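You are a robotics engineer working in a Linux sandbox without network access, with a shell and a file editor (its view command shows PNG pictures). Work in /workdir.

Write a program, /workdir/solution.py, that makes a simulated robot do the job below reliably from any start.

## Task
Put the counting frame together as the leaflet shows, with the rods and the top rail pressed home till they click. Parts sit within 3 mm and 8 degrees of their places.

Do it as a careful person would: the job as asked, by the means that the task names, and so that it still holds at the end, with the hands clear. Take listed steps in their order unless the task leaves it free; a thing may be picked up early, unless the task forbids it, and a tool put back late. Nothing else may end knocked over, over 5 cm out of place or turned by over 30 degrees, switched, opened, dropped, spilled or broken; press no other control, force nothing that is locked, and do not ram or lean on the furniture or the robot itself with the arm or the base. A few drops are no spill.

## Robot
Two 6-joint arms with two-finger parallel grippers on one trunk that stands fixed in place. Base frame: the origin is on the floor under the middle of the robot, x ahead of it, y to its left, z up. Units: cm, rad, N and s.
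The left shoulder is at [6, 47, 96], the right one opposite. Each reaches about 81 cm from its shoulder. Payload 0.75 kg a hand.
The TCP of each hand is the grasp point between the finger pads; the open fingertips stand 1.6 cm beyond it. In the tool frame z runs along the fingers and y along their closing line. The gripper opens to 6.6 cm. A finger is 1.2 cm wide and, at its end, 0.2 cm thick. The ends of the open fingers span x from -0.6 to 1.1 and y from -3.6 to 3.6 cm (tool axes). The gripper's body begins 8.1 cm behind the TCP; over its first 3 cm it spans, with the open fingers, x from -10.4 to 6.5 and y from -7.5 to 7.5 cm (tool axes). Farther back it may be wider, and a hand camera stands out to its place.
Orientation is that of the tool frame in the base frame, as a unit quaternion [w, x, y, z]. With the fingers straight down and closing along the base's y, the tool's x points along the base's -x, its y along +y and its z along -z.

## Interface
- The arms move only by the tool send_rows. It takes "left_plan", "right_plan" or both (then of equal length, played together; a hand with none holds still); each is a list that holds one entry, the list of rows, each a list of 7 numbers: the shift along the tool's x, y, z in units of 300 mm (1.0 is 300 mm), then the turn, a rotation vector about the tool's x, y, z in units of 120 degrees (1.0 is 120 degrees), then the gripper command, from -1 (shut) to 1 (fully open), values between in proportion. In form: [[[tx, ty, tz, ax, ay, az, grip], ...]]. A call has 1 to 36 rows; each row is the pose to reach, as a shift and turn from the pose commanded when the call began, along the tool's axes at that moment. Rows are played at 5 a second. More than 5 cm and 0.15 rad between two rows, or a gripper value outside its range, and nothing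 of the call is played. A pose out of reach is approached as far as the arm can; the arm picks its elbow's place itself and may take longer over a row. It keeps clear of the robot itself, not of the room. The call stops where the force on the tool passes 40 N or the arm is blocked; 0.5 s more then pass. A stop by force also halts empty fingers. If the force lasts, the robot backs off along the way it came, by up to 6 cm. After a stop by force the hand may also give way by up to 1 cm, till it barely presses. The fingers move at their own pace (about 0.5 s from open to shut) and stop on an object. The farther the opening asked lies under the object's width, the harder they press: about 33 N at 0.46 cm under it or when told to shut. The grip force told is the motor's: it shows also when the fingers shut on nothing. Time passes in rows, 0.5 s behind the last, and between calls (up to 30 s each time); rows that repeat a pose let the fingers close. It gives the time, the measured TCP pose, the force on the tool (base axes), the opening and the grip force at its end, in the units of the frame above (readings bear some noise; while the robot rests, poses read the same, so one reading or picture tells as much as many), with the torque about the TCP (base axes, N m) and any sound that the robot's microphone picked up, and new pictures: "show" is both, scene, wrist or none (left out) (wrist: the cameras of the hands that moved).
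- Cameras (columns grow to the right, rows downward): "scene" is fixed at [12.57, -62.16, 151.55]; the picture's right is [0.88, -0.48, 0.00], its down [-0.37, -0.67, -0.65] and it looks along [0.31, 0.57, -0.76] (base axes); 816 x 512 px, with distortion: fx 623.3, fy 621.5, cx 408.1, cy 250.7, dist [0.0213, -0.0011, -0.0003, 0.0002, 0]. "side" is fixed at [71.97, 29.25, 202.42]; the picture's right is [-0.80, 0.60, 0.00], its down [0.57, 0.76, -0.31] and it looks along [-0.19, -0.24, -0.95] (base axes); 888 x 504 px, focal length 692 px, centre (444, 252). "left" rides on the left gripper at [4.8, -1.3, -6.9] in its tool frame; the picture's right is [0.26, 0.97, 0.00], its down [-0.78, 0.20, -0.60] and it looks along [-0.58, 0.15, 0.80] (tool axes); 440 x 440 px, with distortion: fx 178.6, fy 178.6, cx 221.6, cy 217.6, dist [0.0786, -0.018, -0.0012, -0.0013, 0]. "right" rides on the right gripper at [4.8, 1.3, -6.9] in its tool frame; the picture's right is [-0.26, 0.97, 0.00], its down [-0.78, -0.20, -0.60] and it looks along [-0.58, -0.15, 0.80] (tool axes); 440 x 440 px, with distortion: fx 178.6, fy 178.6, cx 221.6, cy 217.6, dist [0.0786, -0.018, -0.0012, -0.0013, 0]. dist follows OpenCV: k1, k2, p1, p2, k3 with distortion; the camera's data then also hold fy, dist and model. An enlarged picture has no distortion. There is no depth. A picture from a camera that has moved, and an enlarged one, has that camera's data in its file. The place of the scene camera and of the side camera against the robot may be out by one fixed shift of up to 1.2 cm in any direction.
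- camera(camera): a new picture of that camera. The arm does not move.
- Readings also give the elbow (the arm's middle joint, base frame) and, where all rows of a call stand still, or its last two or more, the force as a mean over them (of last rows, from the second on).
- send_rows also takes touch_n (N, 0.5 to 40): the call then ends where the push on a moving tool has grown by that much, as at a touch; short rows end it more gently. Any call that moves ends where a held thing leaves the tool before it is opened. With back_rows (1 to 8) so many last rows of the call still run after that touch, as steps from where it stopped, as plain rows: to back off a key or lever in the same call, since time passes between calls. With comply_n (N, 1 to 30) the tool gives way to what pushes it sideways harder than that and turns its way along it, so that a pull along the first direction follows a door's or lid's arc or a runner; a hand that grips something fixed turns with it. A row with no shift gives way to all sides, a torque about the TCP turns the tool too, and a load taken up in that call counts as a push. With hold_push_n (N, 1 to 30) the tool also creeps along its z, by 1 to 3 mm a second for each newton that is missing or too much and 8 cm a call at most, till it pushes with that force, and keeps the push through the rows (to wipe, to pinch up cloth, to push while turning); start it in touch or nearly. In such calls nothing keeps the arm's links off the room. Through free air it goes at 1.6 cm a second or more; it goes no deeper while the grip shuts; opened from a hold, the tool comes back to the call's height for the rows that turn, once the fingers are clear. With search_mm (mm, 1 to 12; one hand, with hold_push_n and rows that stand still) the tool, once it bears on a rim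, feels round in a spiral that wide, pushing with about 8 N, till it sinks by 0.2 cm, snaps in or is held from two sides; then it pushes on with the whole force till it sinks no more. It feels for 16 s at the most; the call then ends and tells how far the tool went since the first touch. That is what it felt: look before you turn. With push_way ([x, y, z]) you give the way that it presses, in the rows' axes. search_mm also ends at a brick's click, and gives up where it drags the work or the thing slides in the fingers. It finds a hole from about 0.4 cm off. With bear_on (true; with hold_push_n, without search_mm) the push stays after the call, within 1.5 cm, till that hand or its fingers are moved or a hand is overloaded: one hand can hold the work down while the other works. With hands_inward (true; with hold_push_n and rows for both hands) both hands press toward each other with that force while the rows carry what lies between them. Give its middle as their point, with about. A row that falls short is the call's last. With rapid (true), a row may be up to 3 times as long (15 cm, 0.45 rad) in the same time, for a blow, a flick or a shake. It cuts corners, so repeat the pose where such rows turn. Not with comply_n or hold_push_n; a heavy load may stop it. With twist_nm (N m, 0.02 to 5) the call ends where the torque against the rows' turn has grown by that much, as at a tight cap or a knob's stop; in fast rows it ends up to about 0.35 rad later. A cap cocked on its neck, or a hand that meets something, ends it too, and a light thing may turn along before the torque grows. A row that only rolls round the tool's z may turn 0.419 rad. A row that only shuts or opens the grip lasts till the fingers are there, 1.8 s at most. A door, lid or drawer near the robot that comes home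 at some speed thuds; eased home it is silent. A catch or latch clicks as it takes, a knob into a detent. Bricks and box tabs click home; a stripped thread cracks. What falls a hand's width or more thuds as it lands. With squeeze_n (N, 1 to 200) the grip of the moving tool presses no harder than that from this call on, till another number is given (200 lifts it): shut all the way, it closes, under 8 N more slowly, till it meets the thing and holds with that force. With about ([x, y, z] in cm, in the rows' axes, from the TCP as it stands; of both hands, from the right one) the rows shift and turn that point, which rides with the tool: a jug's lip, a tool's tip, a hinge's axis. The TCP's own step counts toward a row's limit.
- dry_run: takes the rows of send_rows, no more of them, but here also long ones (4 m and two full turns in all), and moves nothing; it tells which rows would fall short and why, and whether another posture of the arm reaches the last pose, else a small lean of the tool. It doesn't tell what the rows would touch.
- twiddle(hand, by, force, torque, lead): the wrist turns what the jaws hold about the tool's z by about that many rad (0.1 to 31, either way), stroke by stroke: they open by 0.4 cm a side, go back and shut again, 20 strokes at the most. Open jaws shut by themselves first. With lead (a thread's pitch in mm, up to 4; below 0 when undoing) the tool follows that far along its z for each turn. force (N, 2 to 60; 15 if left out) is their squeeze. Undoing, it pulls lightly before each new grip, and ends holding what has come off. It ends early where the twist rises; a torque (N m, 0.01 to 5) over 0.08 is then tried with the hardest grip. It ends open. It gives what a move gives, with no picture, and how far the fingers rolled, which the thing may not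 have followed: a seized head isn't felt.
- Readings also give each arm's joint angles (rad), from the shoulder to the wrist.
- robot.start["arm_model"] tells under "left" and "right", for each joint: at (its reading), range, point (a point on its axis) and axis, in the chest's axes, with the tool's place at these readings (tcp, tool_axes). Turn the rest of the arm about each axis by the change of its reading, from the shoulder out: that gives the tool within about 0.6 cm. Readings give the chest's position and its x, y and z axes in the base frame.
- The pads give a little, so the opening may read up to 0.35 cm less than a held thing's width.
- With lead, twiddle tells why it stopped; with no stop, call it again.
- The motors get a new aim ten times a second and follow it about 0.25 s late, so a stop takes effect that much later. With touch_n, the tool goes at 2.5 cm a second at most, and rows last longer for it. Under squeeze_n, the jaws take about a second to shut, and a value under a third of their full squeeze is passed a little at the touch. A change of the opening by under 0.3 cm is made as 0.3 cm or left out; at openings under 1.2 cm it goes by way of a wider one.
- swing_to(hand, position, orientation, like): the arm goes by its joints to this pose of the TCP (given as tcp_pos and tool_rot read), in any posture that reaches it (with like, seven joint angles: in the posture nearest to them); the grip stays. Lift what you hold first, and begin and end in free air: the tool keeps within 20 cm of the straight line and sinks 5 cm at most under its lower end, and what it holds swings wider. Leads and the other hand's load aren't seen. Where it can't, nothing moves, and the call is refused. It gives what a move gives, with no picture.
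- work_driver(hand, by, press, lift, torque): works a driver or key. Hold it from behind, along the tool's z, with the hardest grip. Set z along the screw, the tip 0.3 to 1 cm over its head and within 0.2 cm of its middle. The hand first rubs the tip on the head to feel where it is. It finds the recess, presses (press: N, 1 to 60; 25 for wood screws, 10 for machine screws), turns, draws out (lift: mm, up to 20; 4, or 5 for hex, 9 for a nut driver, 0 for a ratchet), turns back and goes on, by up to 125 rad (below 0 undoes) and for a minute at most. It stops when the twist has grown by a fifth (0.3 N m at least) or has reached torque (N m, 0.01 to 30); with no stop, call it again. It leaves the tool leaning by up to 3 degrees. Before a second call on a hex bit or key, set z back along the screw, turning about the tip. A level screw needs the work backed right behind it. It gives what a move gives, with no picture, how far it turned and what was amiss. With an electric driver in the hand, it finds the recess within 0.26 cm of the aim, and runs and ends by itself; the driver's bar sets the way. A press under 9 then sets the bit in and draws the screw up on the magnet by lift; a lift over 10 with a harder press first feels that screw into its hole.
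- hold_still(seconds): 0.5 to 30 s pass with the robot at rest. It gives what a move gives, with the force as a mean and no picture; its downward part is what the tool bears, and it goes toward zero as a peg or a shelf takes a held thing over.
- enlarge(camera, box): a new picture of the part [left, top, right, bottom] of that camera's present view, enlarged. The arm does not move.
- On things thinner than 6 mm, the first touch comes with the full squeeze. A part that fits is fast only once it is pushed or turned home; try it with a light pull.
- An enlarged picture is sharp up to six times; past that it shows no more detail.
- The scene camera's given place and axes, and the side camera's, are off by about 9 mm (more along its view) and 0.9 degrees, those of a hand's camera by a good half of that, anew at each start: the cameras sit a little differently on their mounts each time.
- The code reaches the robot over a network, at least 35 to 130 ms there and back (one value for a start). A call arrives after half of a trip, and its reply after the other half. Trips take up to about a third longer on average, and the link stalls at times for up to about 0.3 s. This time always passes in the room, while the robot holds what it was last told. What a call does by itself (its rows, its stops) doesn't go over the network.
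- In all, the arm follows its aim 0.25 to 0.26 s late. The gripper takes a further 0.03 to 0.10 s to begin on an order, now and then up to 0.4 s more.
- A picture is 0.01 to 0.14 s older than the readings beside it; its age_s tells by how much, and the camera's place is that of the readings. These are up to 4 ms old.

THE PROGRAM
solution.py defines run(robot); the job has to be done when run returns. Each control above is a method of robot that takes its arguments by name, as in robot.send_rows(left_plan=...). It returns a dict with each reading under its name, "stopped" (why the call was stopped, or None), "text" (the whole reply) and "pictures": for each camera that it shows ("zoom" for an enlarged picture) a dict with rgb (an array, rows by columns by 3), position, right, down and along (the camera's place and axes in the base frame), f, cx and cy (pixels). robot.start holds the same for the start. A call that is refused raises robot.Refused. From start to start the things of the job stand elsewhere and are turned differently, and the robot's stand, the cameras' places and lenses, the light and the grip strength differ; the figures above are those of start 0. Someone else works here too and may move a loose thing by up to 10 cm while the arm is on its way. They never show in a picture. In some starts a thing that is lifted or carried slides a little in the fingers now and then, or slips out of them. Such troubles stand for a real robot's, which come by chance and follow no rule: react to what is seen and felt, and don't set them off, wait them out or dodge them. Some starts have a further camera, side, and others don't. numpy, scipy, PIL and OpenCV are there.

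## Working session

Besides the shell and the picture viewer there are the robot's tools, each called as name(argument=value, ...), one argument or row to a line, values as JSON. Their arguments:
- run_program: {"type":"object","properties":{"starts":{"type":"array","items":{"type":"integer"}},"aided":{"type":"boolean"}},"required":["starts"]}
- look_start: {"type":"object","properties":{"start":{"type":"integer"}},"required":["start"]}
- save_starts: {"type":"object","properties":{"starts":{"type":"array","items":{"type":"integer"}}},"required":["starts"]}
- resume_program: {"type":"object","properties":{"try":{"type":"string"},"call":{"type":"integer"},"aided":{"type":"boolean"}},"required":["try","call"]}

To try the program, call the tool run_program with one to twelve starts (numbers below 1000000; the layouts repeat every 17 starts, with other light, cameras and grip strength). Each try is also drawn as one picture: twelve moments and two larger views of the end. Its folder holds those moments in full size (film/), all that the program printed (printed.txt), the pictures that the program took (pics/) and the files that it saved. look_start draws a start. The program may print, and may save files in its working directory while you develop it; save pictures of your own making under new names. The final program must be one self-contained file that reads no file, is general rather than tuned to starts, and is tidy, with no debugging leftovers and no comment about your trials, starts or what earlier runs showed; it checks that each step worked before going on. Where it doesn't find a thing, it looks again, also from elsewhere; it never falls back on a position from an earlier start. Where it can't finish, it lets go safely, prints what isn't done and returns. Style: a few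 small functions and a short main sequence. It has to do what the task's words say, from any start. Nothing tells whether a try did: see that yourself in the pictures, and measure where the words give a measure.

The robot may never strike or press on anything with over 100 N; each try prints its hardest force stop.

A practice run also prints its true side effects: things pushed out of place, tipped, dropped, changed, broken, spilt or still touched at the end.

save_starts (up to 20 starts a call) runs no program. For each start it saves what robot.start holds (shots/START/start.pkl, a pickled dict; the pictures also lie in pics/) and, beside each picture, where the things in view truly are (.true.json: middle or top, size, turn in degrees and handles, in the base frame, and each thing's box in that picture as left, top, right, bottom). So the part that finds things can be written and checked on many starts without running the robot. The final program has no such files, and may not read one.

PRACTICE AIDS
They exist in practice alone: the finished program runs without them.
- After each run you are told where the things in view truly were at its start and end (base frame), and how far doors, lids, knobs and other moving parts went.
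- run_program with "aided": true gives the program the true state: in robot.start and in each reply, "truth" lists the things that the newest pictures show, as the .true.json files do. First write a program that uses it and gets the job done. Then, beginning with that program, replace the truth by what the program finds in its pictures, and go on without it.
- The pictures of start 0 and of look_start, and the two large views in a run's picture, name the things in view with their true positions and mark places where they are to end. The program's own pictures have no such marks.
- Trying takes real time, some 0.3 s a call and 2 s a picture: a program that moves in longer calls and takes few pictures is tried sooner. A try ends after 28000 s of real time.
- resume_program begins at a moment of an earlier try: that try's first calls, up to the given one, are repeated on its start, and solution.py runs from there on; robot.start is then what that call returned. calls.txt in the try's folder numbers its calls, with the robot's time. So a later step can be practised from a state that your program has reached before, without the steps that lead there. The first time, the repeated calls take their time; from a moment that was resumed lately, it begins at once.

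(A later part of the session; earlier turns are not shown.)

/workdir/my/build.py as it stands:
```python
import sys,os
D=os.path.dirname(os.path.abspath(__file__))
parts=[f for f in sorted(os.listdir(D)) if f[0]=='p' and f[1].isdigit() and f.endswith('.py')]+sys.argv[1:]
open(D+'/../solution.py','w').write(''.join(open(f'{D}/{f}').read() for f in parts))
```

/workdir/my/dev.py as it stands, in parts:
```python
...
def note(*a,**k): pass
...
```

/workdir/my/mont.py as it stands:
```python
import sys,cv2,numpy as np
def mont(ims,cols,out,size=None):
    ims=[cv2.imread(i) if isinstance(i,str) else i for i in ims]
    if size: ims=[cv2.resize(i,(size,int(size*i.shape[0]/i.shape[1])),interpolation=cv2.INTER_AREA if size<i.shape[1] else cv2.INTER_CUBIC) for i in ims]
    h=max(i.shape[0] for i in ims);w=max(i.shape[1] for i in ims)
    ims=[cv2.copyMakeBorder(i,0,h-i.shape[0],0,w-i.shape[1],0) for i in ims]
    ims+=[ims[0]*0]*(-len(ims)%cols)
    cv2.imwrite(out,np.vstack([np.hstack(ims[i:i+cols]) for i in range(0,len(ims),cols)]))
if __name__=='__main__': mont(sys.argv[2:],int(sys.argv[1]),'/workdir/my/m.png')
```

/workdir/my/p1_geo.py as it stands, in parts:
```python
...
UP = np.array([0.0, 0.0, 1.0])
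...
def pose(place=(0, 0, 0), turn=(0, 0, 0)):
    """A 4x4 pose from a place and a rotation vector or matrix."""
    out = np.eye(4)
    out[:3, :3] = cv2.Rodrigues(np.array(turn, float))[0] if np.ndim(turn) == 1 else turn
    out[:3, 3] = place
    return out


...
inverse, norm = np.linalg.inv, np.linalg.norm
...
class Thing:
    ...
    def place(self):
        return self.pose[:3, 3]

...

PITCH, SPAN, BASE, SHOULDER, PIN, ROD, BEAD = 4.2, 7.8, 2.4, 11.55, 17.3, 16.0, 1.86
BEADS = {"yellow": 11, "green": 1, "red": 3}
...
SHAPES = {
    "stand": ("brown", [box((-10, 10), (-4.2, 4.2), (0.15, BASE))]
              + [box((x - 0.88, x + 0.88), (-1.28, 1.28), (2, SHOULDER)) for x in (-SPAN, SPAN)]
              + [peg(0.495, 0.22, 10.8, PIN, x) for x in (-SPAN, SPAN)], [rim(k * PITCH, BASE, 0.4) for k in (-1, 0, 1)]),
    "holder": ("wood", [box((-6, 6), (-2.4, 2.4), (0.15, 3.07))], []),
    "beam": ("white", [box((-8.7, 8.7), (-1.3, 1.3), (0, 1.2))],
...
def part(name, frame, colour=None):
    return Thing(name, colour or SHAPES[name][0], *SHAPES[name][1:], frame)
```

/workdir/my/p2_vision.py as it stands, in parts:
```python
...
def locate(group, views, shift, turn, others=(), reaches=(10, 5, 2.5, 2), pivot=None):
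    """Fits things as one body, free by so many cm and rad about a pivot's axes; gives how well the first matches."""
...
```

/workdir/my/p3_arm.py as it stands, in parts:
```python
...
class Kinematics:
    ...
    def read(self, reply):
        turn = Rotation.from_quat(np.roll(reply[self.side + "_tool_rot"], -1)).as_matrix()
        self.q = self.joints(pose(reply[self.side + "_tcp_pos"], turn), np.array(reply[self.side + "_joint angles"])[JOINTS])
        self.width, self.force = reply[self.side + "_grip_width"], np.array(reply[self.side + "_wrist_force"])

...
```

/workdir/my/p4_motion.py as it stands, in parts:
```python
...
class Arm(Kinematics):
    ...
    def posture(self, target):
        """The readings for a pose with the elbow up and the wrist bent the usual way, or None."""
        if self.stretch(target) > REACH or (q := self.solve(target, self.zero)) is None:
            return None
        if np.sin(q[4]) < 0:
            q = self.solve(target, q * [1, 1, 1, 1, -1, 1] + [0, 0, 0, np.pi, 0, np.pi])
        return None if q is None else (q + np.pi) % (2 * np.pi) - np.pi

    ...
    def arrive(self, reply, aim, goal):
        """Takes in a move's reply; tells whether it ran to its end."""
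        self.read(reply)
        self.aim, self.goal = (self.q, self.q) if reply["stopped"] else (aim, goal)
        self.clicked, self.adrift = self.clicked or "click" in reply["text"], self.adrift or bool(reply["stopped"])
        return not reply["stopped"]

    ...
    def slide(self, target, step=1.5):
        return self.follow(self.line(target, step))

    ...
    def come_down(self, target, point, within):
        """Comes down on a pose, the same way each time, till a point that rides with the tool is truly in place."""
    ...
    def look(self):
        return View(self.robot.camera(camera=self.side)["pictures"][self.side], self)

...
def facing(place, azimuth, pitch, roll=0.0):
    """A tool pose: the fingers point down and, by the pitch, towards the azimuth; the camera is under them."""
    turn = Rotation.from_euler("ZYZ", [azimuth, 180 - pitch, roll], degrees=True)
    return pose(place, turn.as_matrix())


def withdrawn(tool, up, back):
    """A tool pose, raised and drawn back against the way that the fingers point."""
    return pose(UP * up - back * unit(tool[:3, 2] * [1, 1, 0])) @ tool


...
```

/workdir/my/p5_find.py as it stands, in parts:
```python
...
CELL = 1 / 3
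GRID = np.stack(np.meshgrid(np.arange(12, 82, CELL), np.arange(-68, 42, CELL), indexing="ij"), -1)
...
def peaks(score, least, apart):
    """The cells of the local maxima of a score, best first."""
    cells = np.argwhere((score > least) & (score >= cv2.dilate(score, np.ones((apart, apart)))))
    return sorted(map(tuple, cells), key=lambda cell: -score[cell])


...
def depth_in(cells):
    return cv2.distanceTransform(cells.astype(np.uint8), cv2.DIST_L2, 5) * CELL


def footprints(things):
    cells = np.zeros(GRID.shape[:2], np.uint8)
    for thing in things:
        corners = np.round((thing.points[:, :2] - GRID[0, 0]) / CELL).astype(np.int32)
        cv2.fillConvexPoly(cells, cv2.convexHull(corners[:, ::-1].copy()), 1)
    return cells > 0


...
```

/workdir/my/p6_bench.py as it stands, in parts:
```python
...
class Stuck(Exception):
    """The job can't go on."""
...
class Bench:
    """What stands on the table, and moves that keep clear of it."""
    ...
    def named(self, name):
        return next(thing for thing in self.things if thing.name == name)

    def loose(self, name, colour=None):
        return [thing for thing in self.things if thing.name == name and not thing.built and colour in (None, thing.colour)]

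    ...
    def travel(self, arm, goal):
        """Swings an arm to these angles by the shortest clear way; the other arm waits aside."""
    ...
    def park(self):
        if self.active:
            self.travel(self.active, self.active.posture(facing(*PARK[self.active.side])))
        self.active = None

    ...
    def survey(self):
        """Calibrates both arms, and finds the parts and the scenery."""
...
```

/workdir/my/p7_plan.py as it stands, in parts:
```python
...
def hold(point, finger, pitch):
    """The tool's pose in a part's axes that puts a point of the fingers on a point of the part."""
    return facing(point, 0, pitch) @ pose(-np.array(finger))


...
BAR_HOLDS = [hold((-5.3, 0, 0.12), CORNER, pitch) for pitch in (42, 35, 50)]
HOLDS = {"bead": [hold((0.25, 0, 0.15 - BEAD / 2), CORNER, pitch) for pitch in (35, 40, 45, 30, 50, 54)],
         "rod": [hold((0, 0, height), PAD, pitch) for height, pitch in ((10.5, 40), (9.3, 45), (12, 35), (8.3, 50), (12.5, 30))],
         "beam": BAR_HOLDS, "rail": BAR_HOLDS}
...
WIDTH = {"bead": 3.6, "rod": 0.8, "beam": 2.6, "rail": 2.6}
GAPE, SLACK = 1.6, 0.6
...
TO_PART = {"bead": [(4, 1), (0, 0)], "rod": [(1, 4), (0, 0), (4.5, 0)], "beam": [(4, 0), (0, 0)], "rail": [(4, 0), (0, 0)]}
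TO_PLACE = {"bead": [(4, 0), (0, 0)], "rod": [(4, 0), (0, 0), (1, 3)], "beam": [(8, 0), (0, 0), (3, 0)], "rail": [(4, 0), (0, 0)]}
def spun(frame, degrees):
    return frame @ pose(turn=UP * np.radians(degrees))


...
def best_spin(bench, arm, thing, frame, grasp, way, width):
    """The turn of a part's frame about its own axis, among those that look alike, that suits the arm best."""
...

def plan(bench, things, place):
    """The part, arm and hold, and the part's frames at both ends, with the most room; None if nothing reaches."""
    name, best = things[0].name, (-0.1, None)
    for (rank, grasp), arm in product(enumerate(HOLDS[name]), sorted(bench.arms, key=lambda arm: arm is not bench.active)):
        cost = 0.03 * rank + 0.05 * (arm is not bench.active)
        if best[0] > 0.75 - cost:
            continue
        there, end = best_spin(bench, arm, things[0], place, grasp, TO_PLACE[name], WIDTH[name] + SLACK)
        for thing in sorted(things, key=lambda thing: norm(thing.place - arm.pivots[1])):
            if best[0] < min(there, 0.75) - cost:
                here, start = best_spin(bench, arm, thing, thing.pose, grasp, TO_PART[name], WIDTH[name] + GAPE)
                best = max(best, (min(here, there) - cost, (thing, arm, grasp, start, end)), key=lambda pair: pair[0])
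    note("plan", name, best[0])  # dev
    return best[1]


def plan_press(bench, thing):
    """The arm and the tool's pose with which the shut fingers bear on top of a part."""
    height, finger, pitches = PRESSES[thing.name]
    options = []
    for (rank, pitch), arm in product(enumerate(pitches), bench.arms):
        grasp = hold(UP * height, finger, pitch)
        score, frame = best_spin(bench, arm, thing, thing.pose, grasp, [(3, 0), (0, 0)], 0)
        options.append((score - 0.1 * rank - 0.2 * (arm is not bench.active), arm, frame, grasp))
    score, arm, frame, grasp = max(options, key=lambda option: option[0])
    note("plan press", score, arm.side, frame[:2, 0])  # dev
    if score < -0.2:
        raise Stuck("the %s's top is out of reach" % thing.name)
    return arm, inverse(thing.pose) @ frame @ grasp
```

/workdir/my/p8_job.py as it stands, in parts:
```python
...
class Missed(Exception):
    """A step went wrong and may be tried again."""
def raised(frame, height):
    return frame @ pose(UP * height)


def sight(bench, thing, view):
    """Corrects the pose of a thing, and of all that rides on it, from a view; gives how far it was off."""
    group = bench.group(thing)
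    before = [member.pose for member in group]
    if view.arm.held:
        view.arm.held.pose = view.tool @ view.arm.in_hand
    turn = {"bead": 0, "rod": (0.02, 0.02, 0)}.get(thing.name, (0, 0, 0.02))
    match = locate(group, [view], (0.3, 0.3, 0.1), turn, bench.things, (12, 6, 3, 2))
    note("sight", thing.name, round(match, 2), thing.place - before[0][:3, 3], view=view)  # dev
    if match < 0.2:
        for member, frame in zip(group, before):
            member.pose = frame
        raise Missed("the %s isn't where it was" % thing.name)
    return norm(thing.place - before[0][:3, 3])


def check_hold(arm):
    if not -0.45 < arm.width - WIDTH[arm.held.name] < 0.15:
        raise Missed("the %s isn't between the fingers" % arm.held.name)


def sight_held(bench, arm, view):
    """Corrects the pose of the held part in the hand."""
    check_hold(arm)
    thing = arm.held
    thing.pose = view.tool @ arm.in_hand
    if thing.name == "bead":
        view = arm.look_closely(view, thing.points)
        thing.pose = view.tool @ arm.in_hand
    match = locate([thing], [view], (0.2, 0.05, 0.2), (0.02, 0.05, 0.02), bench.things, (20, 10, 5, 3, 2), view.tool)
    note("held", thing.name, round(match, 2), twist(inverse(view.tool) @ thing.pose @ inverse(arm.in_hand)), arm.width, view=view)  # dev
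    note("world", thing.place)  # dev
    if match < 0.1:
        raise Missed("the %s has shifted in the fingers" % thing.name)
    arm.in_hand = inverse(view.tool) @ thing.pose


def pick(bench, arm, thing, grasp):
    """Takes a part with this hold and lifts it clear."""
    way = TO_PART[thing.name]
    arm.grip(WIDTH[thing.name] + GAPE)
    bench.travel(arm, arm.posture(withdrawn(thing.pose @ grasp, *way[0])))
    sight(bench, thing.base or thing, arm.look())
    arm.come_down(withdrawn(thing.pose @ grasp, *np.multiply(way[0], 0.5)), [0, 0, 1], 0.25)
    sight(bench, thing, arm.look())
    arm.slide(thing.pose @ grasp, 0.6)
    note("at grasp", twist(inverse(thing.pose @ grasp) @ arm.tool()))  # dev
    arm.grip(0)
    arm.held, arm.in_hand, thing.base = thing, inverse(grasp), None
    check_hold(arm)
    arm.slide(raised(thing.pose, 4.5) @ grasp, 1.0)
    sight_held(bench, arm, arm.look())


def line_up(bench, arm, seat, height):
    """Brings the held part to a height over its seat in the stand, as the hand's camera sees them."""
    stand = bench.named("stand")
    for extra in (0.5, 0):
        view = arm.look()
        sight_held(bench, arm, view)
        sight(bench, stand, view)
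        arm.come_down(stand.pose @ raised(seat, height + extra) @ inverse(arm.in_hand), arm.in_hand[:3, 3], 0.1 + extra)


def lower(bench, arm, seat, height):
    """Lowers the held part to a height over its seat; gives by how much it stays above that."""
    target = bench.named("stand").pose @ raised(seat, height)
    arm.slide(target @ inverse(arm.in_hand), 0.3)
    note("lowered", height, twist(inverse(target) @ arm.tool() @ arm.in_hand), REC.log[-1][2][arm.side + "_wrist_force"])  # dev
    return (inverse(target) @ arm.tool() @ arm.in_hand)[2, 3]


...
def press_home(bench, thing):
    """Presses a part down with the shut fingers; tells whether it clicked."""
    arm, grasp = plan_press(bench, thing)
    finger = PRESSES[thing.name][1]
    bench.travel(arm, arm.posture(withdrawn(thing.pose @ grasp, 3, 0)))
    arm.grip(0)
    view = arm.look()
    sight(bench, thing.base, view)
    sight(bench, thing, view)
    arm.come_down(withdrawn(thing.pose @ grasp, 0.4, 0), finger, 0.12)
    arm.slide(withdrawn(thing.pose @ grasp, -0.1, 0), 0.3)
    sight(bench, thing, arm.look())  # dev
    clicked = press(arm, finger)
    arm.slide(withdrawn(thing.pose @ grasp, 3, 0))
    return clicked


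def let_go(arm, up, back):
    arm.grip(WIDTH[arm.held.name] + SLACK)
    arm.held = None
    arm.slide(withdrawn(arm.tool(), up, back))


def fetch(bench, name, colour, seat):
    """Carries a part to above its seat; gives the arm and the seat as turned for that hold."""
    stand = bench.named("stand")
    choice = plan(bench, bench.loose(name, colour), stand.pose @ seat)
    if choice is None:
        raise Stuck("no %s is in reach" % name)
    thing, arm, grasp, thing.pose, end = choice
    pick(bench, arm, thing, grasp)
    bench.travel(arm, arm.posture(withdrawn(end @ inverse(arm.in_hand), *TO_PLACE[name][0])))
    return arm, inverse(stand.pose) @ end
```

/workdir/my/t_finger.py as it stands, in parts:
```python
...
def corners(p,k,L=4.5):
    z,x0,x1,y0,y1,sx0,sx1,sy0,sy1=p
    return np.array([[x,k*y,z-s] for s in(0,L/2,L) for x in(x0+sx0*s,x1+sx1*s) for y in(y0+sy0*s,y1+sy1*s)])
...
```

```bash
cd /workdir/my; python - <<'E'
s=open('p4_motion.py').read()
s=s.replace('''self.clicked or "click" in reply["text"], self.adrift or bool(reply["stopped"])''','''self.clicked or "snap" in reply.get("heard", ""), self.adrift or bool(reply["stopped"])''')
open('p4_motion.py','w').write(s)
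s=open('p1_geo.py').read()
s=s.replace("PITCH, SPAN, BASE, SHOULDER, PIN, ROD, BEAD = 4.2, 7.8, 2.4, 11.55, 17.3, 16.0, 1.86","PITCH, SPAN, ROD, BEAD = 4.2, 7.8, 16.0, 1.86\nSOCKET, BASE, SHOULDER, CROWN, PIN = 1.0, 2.4, 11.55, 15.9, 17.3")
open('p1_geo.py','w').write(s)
s=open('p7_plan.py').read()
s=s.replace("(35, 40, 45, 30, 50, 54)","(35, 40, 45, 30, 50, 54, 20, 8)")
a=s.index('def plan(');b=s.index('def plan_press')
s=s[:a]+'''def plan(bench, things, place, way):
    """The room, and the part, arm, hold and frames at both ends, of the best way to take one of the things to a place."""
    name, best = things[0].name, (-np.inf, None)
    for (rank, grasp), arm in product(enumerate(HOLDS[name]), sorted(bench.arms, key=lambda arm: arm is not bench.active)):
        cost = 0.03 * rank + 0.05 * (arm is not bench.active)
        if best[0] > 0.7 - cost:
            continue
        there, end = best_spin(bench, arm, things[0], place, grasp, way, WIDTH[name] + SLACK)
        for thing in sorted(things, key=lambda thing: norm(thing.place - arm.pivots[1])):
            if max(best[0], -0.3) < min(there, 0.7) - cost:
                here, start = best_spin(bench, arm, thing, thing.pose, grasp, TO_PART[name], WIDTH[name] + GAPE)
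                best = max(best, (min(here, there) - cost, (thing, arm, grasp, start, end)), key=lambda pair: pair[0])
    return best


def free_spots(bench, name):
    """Frames for a part on the bare table, with room all round, the nearest to the middle of the robot first."""
    room = np.minimum(bench.scenery.room + 1.5, depth_in(~footprints([t for t in bench.things if t.place[2] < bench.table + 3])))
    size = SHAPES[name][1][0].corners.max(0)
    room = cv2.erode(room, np.ones((1, 1 + 2 * int((size[0] - size[1]) / CELL))))
    cells = peaks(np.minimum(room, size[1] + 3.5) - 0.08 * norm(GRID - [40, -4], axis=2) + 10 * (room > size[1] + 1.5), 5, 13)
    return [pose([*GRID[cell], bench.table + (name == "bead") * BEAD / 2], UP * np.pi / 2) for cell in cells[:8]]


def plan_relay(bench, things, place, least):
    """A way to put one of the things on a spot from where it can go on to its place with more than the least room."""
    name, best = things[0].name, (least, None)
    for spot in free_spots(bench, name):
        onward = plan(bench, [part(name, spot)], place, TO_PLACE[name])[0]
        if onward > best[0]:
            room, choice = plan(bench, things, spot, TO_PART[name])
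            best = max(best, (min(room, onward), choice), key=lambda pair: pair[0])
        if best[0] > 0.5:
            break
    return best[1]


'''+s[b:]
open('p7_plan.py','w').write(s)
s=open('p8_job.py').read()
s=s.replace("(12, 6, 3, 2))\n    note(\"sight\"","(16, 8, 4, 2, 2))\n    note(\"sight\"")
s=s.replace('''    note("world", thing.place)  # dev
''','''    if thing.name == "bead": note("world", thing.place)  # dev
''')
s=s.replace("    sight(bench, thing, arm.look())\n    arm.slide(thing.pose @ grasp, 0.6)","    sight(bench, thing, arm.look())\n    arm.slide(thing.pose @ grasp, 0.6)")
s=s.replace('''    view = arm.look()
    sight(bench, thing.base, view)
    sight(bench, thing, view)
''','''    sight(bench, thing.base, arm.look())
''').replace("    sight(bench, thing, arm.look())  # dev\n","")
a=s.index('def fetch(')
s=s[:a]+'''def relay(bench, thing, arm, grasp, start, end):
    """Moves a part to another spot on the table."""
    thing.pose = start
    pick(bench, arm, thing, grasp)
    bench.travel(arm, arm.posture(withdrawn(end @ inverse(arm.in_hand), 4, 1)))
    check_hold(arm)
    arm.come_down(raised(end, 0.05) @ inverse(arm.in_hand), arm.in_hand[:3, 3], 1)
    thing.pose = end
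    let_go(arm, 4, 1)


def fetch(bench, name, colour, seat):
    """Carries a part to above its seat; gives the arm and the seat as turned for that hold."""
    stand = bench.named("stand")
    room, choice = plan(bench, bench.loose(name, colour), stand.pose @ seat, TO_PLACE[name])
    note("PLAN", name, colour, room)  # dev
    if room < 0.4 and name != "rod" and (move := plan_relay(bench, bench.loose(name, colour), stand.pose @ seat, room + 0.2)):
        note("RELAY", move[0].place, move[1].side, move[4][:3, 3])  # dev
        relay(bench, *move)
        room, choice = plan(bench, bench.loose(name, colour), stand.pose @ seat, TO_PLACE[name])
    if room < -0.2:
        raise Stuck("no %s is in reach" % name)
    thing, arm, grasp, thing.pose, end = choice
    note("  with", arm.side, room, "pitch", round(np.degrees(np.arccos(-grasp[2, 2]))), "az", *[round(np.degrees(np.arctan2(f[1, 0], f[0, 0]))) for f in (thing.pose, end)])  # dev
    pick(bench, arm, thing, grasp)
    bench.travel(arm, arm.posture(withdrawn(end @ inverse(arm.in_hand), *TO_PLACE[name][0])))
    return arm, inverse(stand.pose) @ end


def engage(bench, arm, seat, meet):
    """Starts the held part on its pegs or in its hole, whose mouth it meets at this height over the seat."""
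    for _ in range(5):
        line_up(bench, arm, seat, meet + 0.45)
        if lower(bench, arm, seat, meet - 0.6) < 0.25:
            return
        note("BLOCKED")  # dev
        lower(bench, arm, seat, meet + 1.5)
    raise Missed("the %s doesn't go on" % arm.held.name)


def inspect(bench, thing):
    """Looks at the stand from in front; tells whether the part is in its place."""
    stand, arm = thing.base, bench.active
    azimuth = np.radians(15 if arm.side == "right" else -15)
    bench.travel(arm, arm.posture(facing(stand.place + [-12 * np.cos(azimuth), -12 * np.sin(azimuth), 21], np.degrees(azimuth), 20)))
    view = arm.look()
    sight(bench, stand, view)
    seat = thing.pose
    match = locate([thing], [view], (0.03, 0.03, 0.3), 0, bench.things, (6, 3, 2))
    note("INSPECT", thing.name, match, thing.place - seat[:3, 3], view=view)  # dev
    thing.pose = seat


def build_in(bench, thing, seat):
    thing.base, thing.built = bench.named("stand"), True
    thing.pose = thing.base.pose @ seat
'''
open('p8_job.py','w').write(s)
E
cat > x_all.py <<'E'


def set_rod(bench, k):
    arm, seat = fetch(bench, "rod", None, pose([k * PITCH, 0, SOCKET]))
    rod, arm.clicked = arm.held, False
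    engage(bench, arm, seat, BASE - SOCKET)
    lower(bench, arm, seat, 0.2)
    let_go(arm, 1, 3)
    build_in(bench, rod, seat)
    if not arm.clicked:
        press_home(bench, rod)
    inspect(bench, rod)


def thread_bead(bench, k, colour, height):
    arm, seat = fetch(bench, "bead", colour, pose([k * PITCH, 0, SOCKET + ROD - 0.4]))
    bead = arm.held
    engage(bench, arm, seat, 0.4 + BEAD / 2)
    lower(bench, arm, seat, 0)
    sight_held(bench, arm, arm.look()); note("  on rod", (inverse(bench.named("stand").pose @ seat) @ bead.pose)[:3, 3])
    let_go(arm, 4, 0)
    build_in(bench, bead, pose([k * PITCH, 0, height + BEAD / 2]))
    inspect(bench, bead)


def lay_beam(bench):
    arm, seat = fetch(bench, "beam", None, pose(UP * SHOULDER))
    beam = arm.held
    engage(bench, arm, seat, PIN - SHOULDER)
    for height in np.arange(4.6, 0, -0.75):
        if lower(bench, arm, seat, height) > 0.5:
            break
    sight_held(bench, arm, arm.look())
    let_go(arm, 7, 0)
    build_in(bench, beam, seat)
    inspect(bench, beam)


def cap_rail(bench):
    arm, seat = fetch(bench, "rail", None, pose(UP * CROWN))
    rail, arm.clicked = arm.held, False
    engage(bench, arm, seat, PIN - CROWN)
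    for height in (0.4, 0, -0.4):
        if lower(bench, arm, seat, height) > 0.3:
            break
    sight_held(bench, arm, arm.look())
    let_go(arm, 4, 0)
    build_in(bench, rail, seat)
    inspect(bench, rail)
    if not arm.clicked:
        press_home(bench, rail)
    inspect(bench, rail)


def run(robot):
    bench = Bench(robot)
    bench.survey()
    stand = bench.named("stand")
    if stand.pose[1, 0] < 0:
        stand.pose = spun(stand.pose, 180)
    for k in (1, 0, -1):
        set_rod(bench, k)
    for layer, k in product(range(4), (1, 0, -1)):
        thread_bead(bench, k, "green" if (layer, k) == (3, 0) else "yellow", BASE + layer * BEAD)
    lay_beam(bench)
    for k in (1, 0, -1):
        thread_bead(bench, k, "red", SHOULDER + 1.2)
    cap_rail(bench)
    bench.park()
E
cat > t_plan.py <<'E'
from dev import *
for n in map(int,sys.argv[1:]):
    B=pickle.load(open(f'/tmp/bench{n}.pkl','rb'));B.active=B.arms[0]
    for a in B.arms: a.held=None
    st=B.named('stand')
    if st.pose[1,0]<0: st.pose=spun(st.pose,180)
    steps=[('rod',None,k,1.0,1.0) for k in(1,0,-1)]
    for L in range(4): steps+=[('bead','green' if (L,k)==(3,0) else 'yellow',k,16.6,BASE+BEAD*(L+.5)) for k in(1,0,-1)]
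    steps+=[('beam',None,0,SHOULDER,SHOULDER)]+[('bead','red',k,16.6,SHOULDER+1.2+BEAD/2) for k in(1,0,-1)]+[('rail',None,0,16,16)]
    print('start',n)
    az=lambda f:round(np.degrees(np.arctan2(f[1,0],f[0,0])))
    for name,col,k,h,hf in steps:
        t0=time.time();place=st.pose@pose([k*PITCH,0,h]);sc,P=plan(B,B.loose(name,col),place,TO_PLACE[name]);msg=''
        if sc<0.4 and name!='rod' and (m:=plan_relay(B,B.loose(name,col),place,sc+.2)):
            msg=f'relay({sc:.2f}) {m[1].side} {m[0].place[:2].round()}->{m[4][:2,3].round()}';m[0].pose=m[4];B.active=m[1];sc,P=plan(B,B.loose(name,col),place,TO_PLACE[name])
        if P is None: print('NONE',name,col,[t.place for t in B.loose(name,col)]);t=B.loose(name,col)[0]
        else:
            t,arm,g,a,b=P;B.active=arm;print(name,col,k,'%.2f'%sc,arm.side[0],round(np.degrees(np.arccos(-g[2,2]))),az(a),az(b),msg,'%.1fs'%(time.time()-t0))
        t.pose=st.pose@pose([k*PITCH,0,hf]);t.built=True;t.base=st
E
python t_plan.py 0; python build.py x_all.py rec.py
```

```text
start 0
rod None 1 0.95 r 40 -1 40  0.7s
rod None 0 0.95 r 40 -25 24  0.4s
rod None -1 0.59 r 40 -17 -8  0.9s
bead yellow 1 0.99 r 35 40 48  0.1s
bead yellow 0 0.98 r 35 8 40  0.1s
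bead yellow -1 0.91 r 35 -16 72  0.1s
bead yellow 1 0.97 r 35 24 48  0.1s
bead yellow 0 0.98 r 35 32 40  0.3s
bead yellow -1 0.91 r 35 56 72  0.3s
bead yellow 1 0.52 r 30 88 48  1.5s
bead yellow 0 0.95 r 35 66 40 relay(-inf) left [44. 19.]->[42.  4.] 0.7s
bead yellow -1 0.86 r 35 66 72 relay(-inf) left [50. 20.]->[42.  4.] 0.9s
bead yellow 1 0.95 r 35 66 48 relay(-0.04) left [48. 11.]->[42.  4.] 0.9s
bead green 0 0.97 r 35 64 40  0.1s
bead yellow -1 0.86 r 35 66 72 relay(-inf) left [66. 18.]->[42.  4.] 0.8s
beam None 0 0.11 r 35 73 88  0.6s
bead red 1 0.97 r 35 -8 48  0.1s
bead red 0 0.94 r 35 26 40 relay(-inf) left [37. 17.]->[46. -4.] 0.6s
bead red -1 0.86 r 35 26 72 relay(-inf) left [58. 12.]->[46. -4.] 0.8s
rail None 0 0.93 r 42 89 88  0.0s
```

```bash
cd /workdir/my; python build.py x_all.py rec.py
```

```text
(no output)
```

run_program(
  starts=[10],
  aided=true,
)

```text
start 10: the program ran to its end; ended at 309 s after 199 calls; force stops 0; side effects: none; picture: runs/014_start10/film.png
truly, at the start (base frame, cm): counting frame stand middle [48.5, -15.8, 81.6], turned -92.0 degrees; yellow counting bead middle [50.3, 14.3, 73.9], turned -46.0 degrees; yellow counting bead middle [29.9, -29.9, 73.9], turned 133.0 degrees; yellow counting bead middle [49.9, -1.8, 73.9], turned 11.0 degrees; yellow counting bead middle [42.5, 15.4, 73.9], turned -131.0 degrees; red counting bead middle [56.4, 9.7, 73.9], turned 174.0 degrees; yellow counting bead middle [39.9, -39.2, 73.9], turned 38.0 degrees; yellow counting bead middle [35.7, 8.0, 73.9], turned -158.0 degrees; yellow counting bead middle [28.2, -2.3, 73.9], turned 178.0 degrees; green counting bead middle [50.4, -46.2, 73.9], turned -16.0 degrees; red counting bead middle [39.6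, -32.7, 73.9], turned -4.0 degrees; yellow counting bead middle [49.0, 7.9, 73.9], turned 104.0 degrees; yellow counting bead middle [35.8, 0.0, 73.9], turned 107.0 degrees; yellow counting bead middle [42.9, -47.1, 73.9], turned -97.0 degrees; yellow counting bead middle [31.5, -45.7, 73.9], turned 59.0 degrees; red counting bead middle [43.0, 0.9, 73.9], turned -12.0 degrees
truly, at the end (base frame, cm): counting frame stand middle [48.5, -15.8, 81.6], turned -92.0 degrees; yellow counting bead middle [50.3, 14.3, 73.9], turned -46.0 degrees; yellow counting bead middle [48.4, -15.8, 76.3], turned 102.0 degrees; yellow counting bead middle [49.9, -1.8, 73.9], turned 11.0 degrees; yellow counting bead middle [42.5, 15.4, 73.9], turned -131.0 degrees; red counting bead middle [56.4, 9.7, 73.9], turned 174.0 degrees; yellow counting bead middle [34.1, -38.6, 73.9], turned 34.0 degrees; yellow counting bead middle [35.7, 8.0, 73.9], turned -158.0 degrees; yellow counting bead middle [28.2, -2.3, 73.9], turned 178.0 degrees; green counting bead middle [50.4, -46.2, 73.9], turned -16.0 degrees; red counting bead middle [39.6, -32.7, 73.9], turned -4.0 degrees; yellow counting bead middle [49.0, 7.9, 73.9], turned 104.0 degrees; yellow counting bead middle [35.8, 0.0, 73.9], turned 107.0 degrees; yellow counting bead middle [42.9, -47.1, 73.9], turned -97.0 degrees; yellow counting bead middle [48.6, -11.6, 76.3], turned 163.0 degrees; red counting bead middle [43.0, 0.9, 73.9], turned -12.0 degrees
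^^^^^^^^^^^^^^^^^^^^^^^^^^^^^^^^^^^^^^^^^^^^^^^^^^^^^^^^^^^^^^^^^^^^^^^^^^^^^
  File "solution.py", line 1136, in thread_bead
    arm, seat = fetch(bench, "bead", colour, pose([k * PITCH, 0, SOCKET + ROD - 0.4]))
                ~~~~~^^^^^^^^^^^^^^^^^^^^^^^^^^^^^^^^^^^^^^^^^^^^^^^^^^^^^^^^^^^^^^^^^
  File "solution.py", line 1089, in fetch
    pick(bench, arm, thing, grasp)
    ~~~~^^^^^^^^^^^^^^^^^^^^^^^^^^
  File "solution.py", line 1000, in pick
    sight(bench, thing.base or thing, arm.look())
    ~~~~~^^^^^^^^^^^^^^^^^^^^^^^^^^^^^^^^^^^^^^^^
  File "solution.py", line 970, in sight
    raise Missed("the %s isn't where it was" % thing.name)
<run_path>.Missed: the bead isn't where it was
```

```bash
cd /workdir; L=$(ls -d runs/014*)/log.txt; wc -l $L; grep -E "INSPECT|BLOCKED|STOP|TEXT|REFUS|PLAN|RELAY|with|on rod|Missed|Stuck" $L | cut -c1-130 | head -90
```

```text
186 runs/014_start10/log.txt
[32] PLAN rod None 0.95
[32]   with right 0.95 pitch 40 az 34 17
[66] TEXT heard: snap
[70] INSPECT rod 0.45 [ 0.   -0.01 -0.  ] v10
[70] PLAN rod None 0.98
[70]   with right 0.98 pitch 40 az 35 17
[101] TEXT heard: snap
[105] INSPECT rod 0.41 [ 0.   -0.01 -0.  ] v20
[105] PLAN rod None 0.63
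[105]   with right 0.63 pitch 40 az 2 -7
[135] TEXT heard: snap
[139] INSPECT rod 0.36 [ 0.   -0.01  0.  ] v30
[139] PLAN bead yellow 0.93
[139]   with right 0.93 pitch 35 az -48 57
[162]   on rod [ 0.05 -0.04 -0.19]
[163] TEXT heard: thud
[167] INSPECT bead 0.31 [ 0.   -0.01  0.03] v40
[167] PLAN bead yellow 0.96
[167]   with right 0.96 pitch 35 az 72 57
[191]   on rod [0.1  0.04 0.07]
[192] TEXT heard: thud
[196] INSPECT bead 0.39 [ 0.   -0.01 -0.03] v50
[196] PLAN bead yellow 0.91
[196]   with right 0.91 pitch 35 az -40 73
    raise Missed("the %s isn't where it was" % thing.name)
<run_path>.Missed: the bead isn't where it was
```

```bash
cd /workdir; ls; ls my; wc -l my/p*.py my/x_all.py my/rec.py my/dev.py my/build.py
```

```text
my
pics
runs
shots
solution.py
start0
ba.py
ba1.txt
ba6.txt
ba_004_start0.pkl
ba_005_start1.pkl
ba_005_start6.pkl
build.py
col.py
core.py
dev.py
dims.pkl
dims.py
dims0.py
exp_head.py
f1.txt
f6.txt
fitk.py
gripv.py
kin.py
lag.py
m.png
mont.py
ortho.py
p1_geo.py
p2_vision.py
p3_arm.py
p4_motion.py
p5_find.py
p6_bench.py
p7_plan.py
p8_job.py
plot.py
pnp0.py
rec.py
scenes0.png
scenes12.png
scenes6.png
sides.png
t1.py
t2.py
t_bench.py
t_ease.py
t_find.py
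t_find2.py
t_find3.py
t_finger.py
t_free.py
t_move.py
t_plan.py
t_plat.py
t_rodz.py
t_stiff.py
x_all.py
x_fine.py
x_rods.py
x_survey.py
  167 my/p1_geo.py
  143 my/p2_vision.py
   67 my/p3_arm.py
  147 my/p4_motion.py
  196 my/p5_find.py
  122 my/p6_bench.py
  103 my/p7_plan.py
  175 my/p8_job.py
   11 my/plot.py
   21 my/pnp0.py
   69 my/x_all.py
   59 my/rec.py
   69 my/dev.py
    4 my/build.py
 1353 total
```

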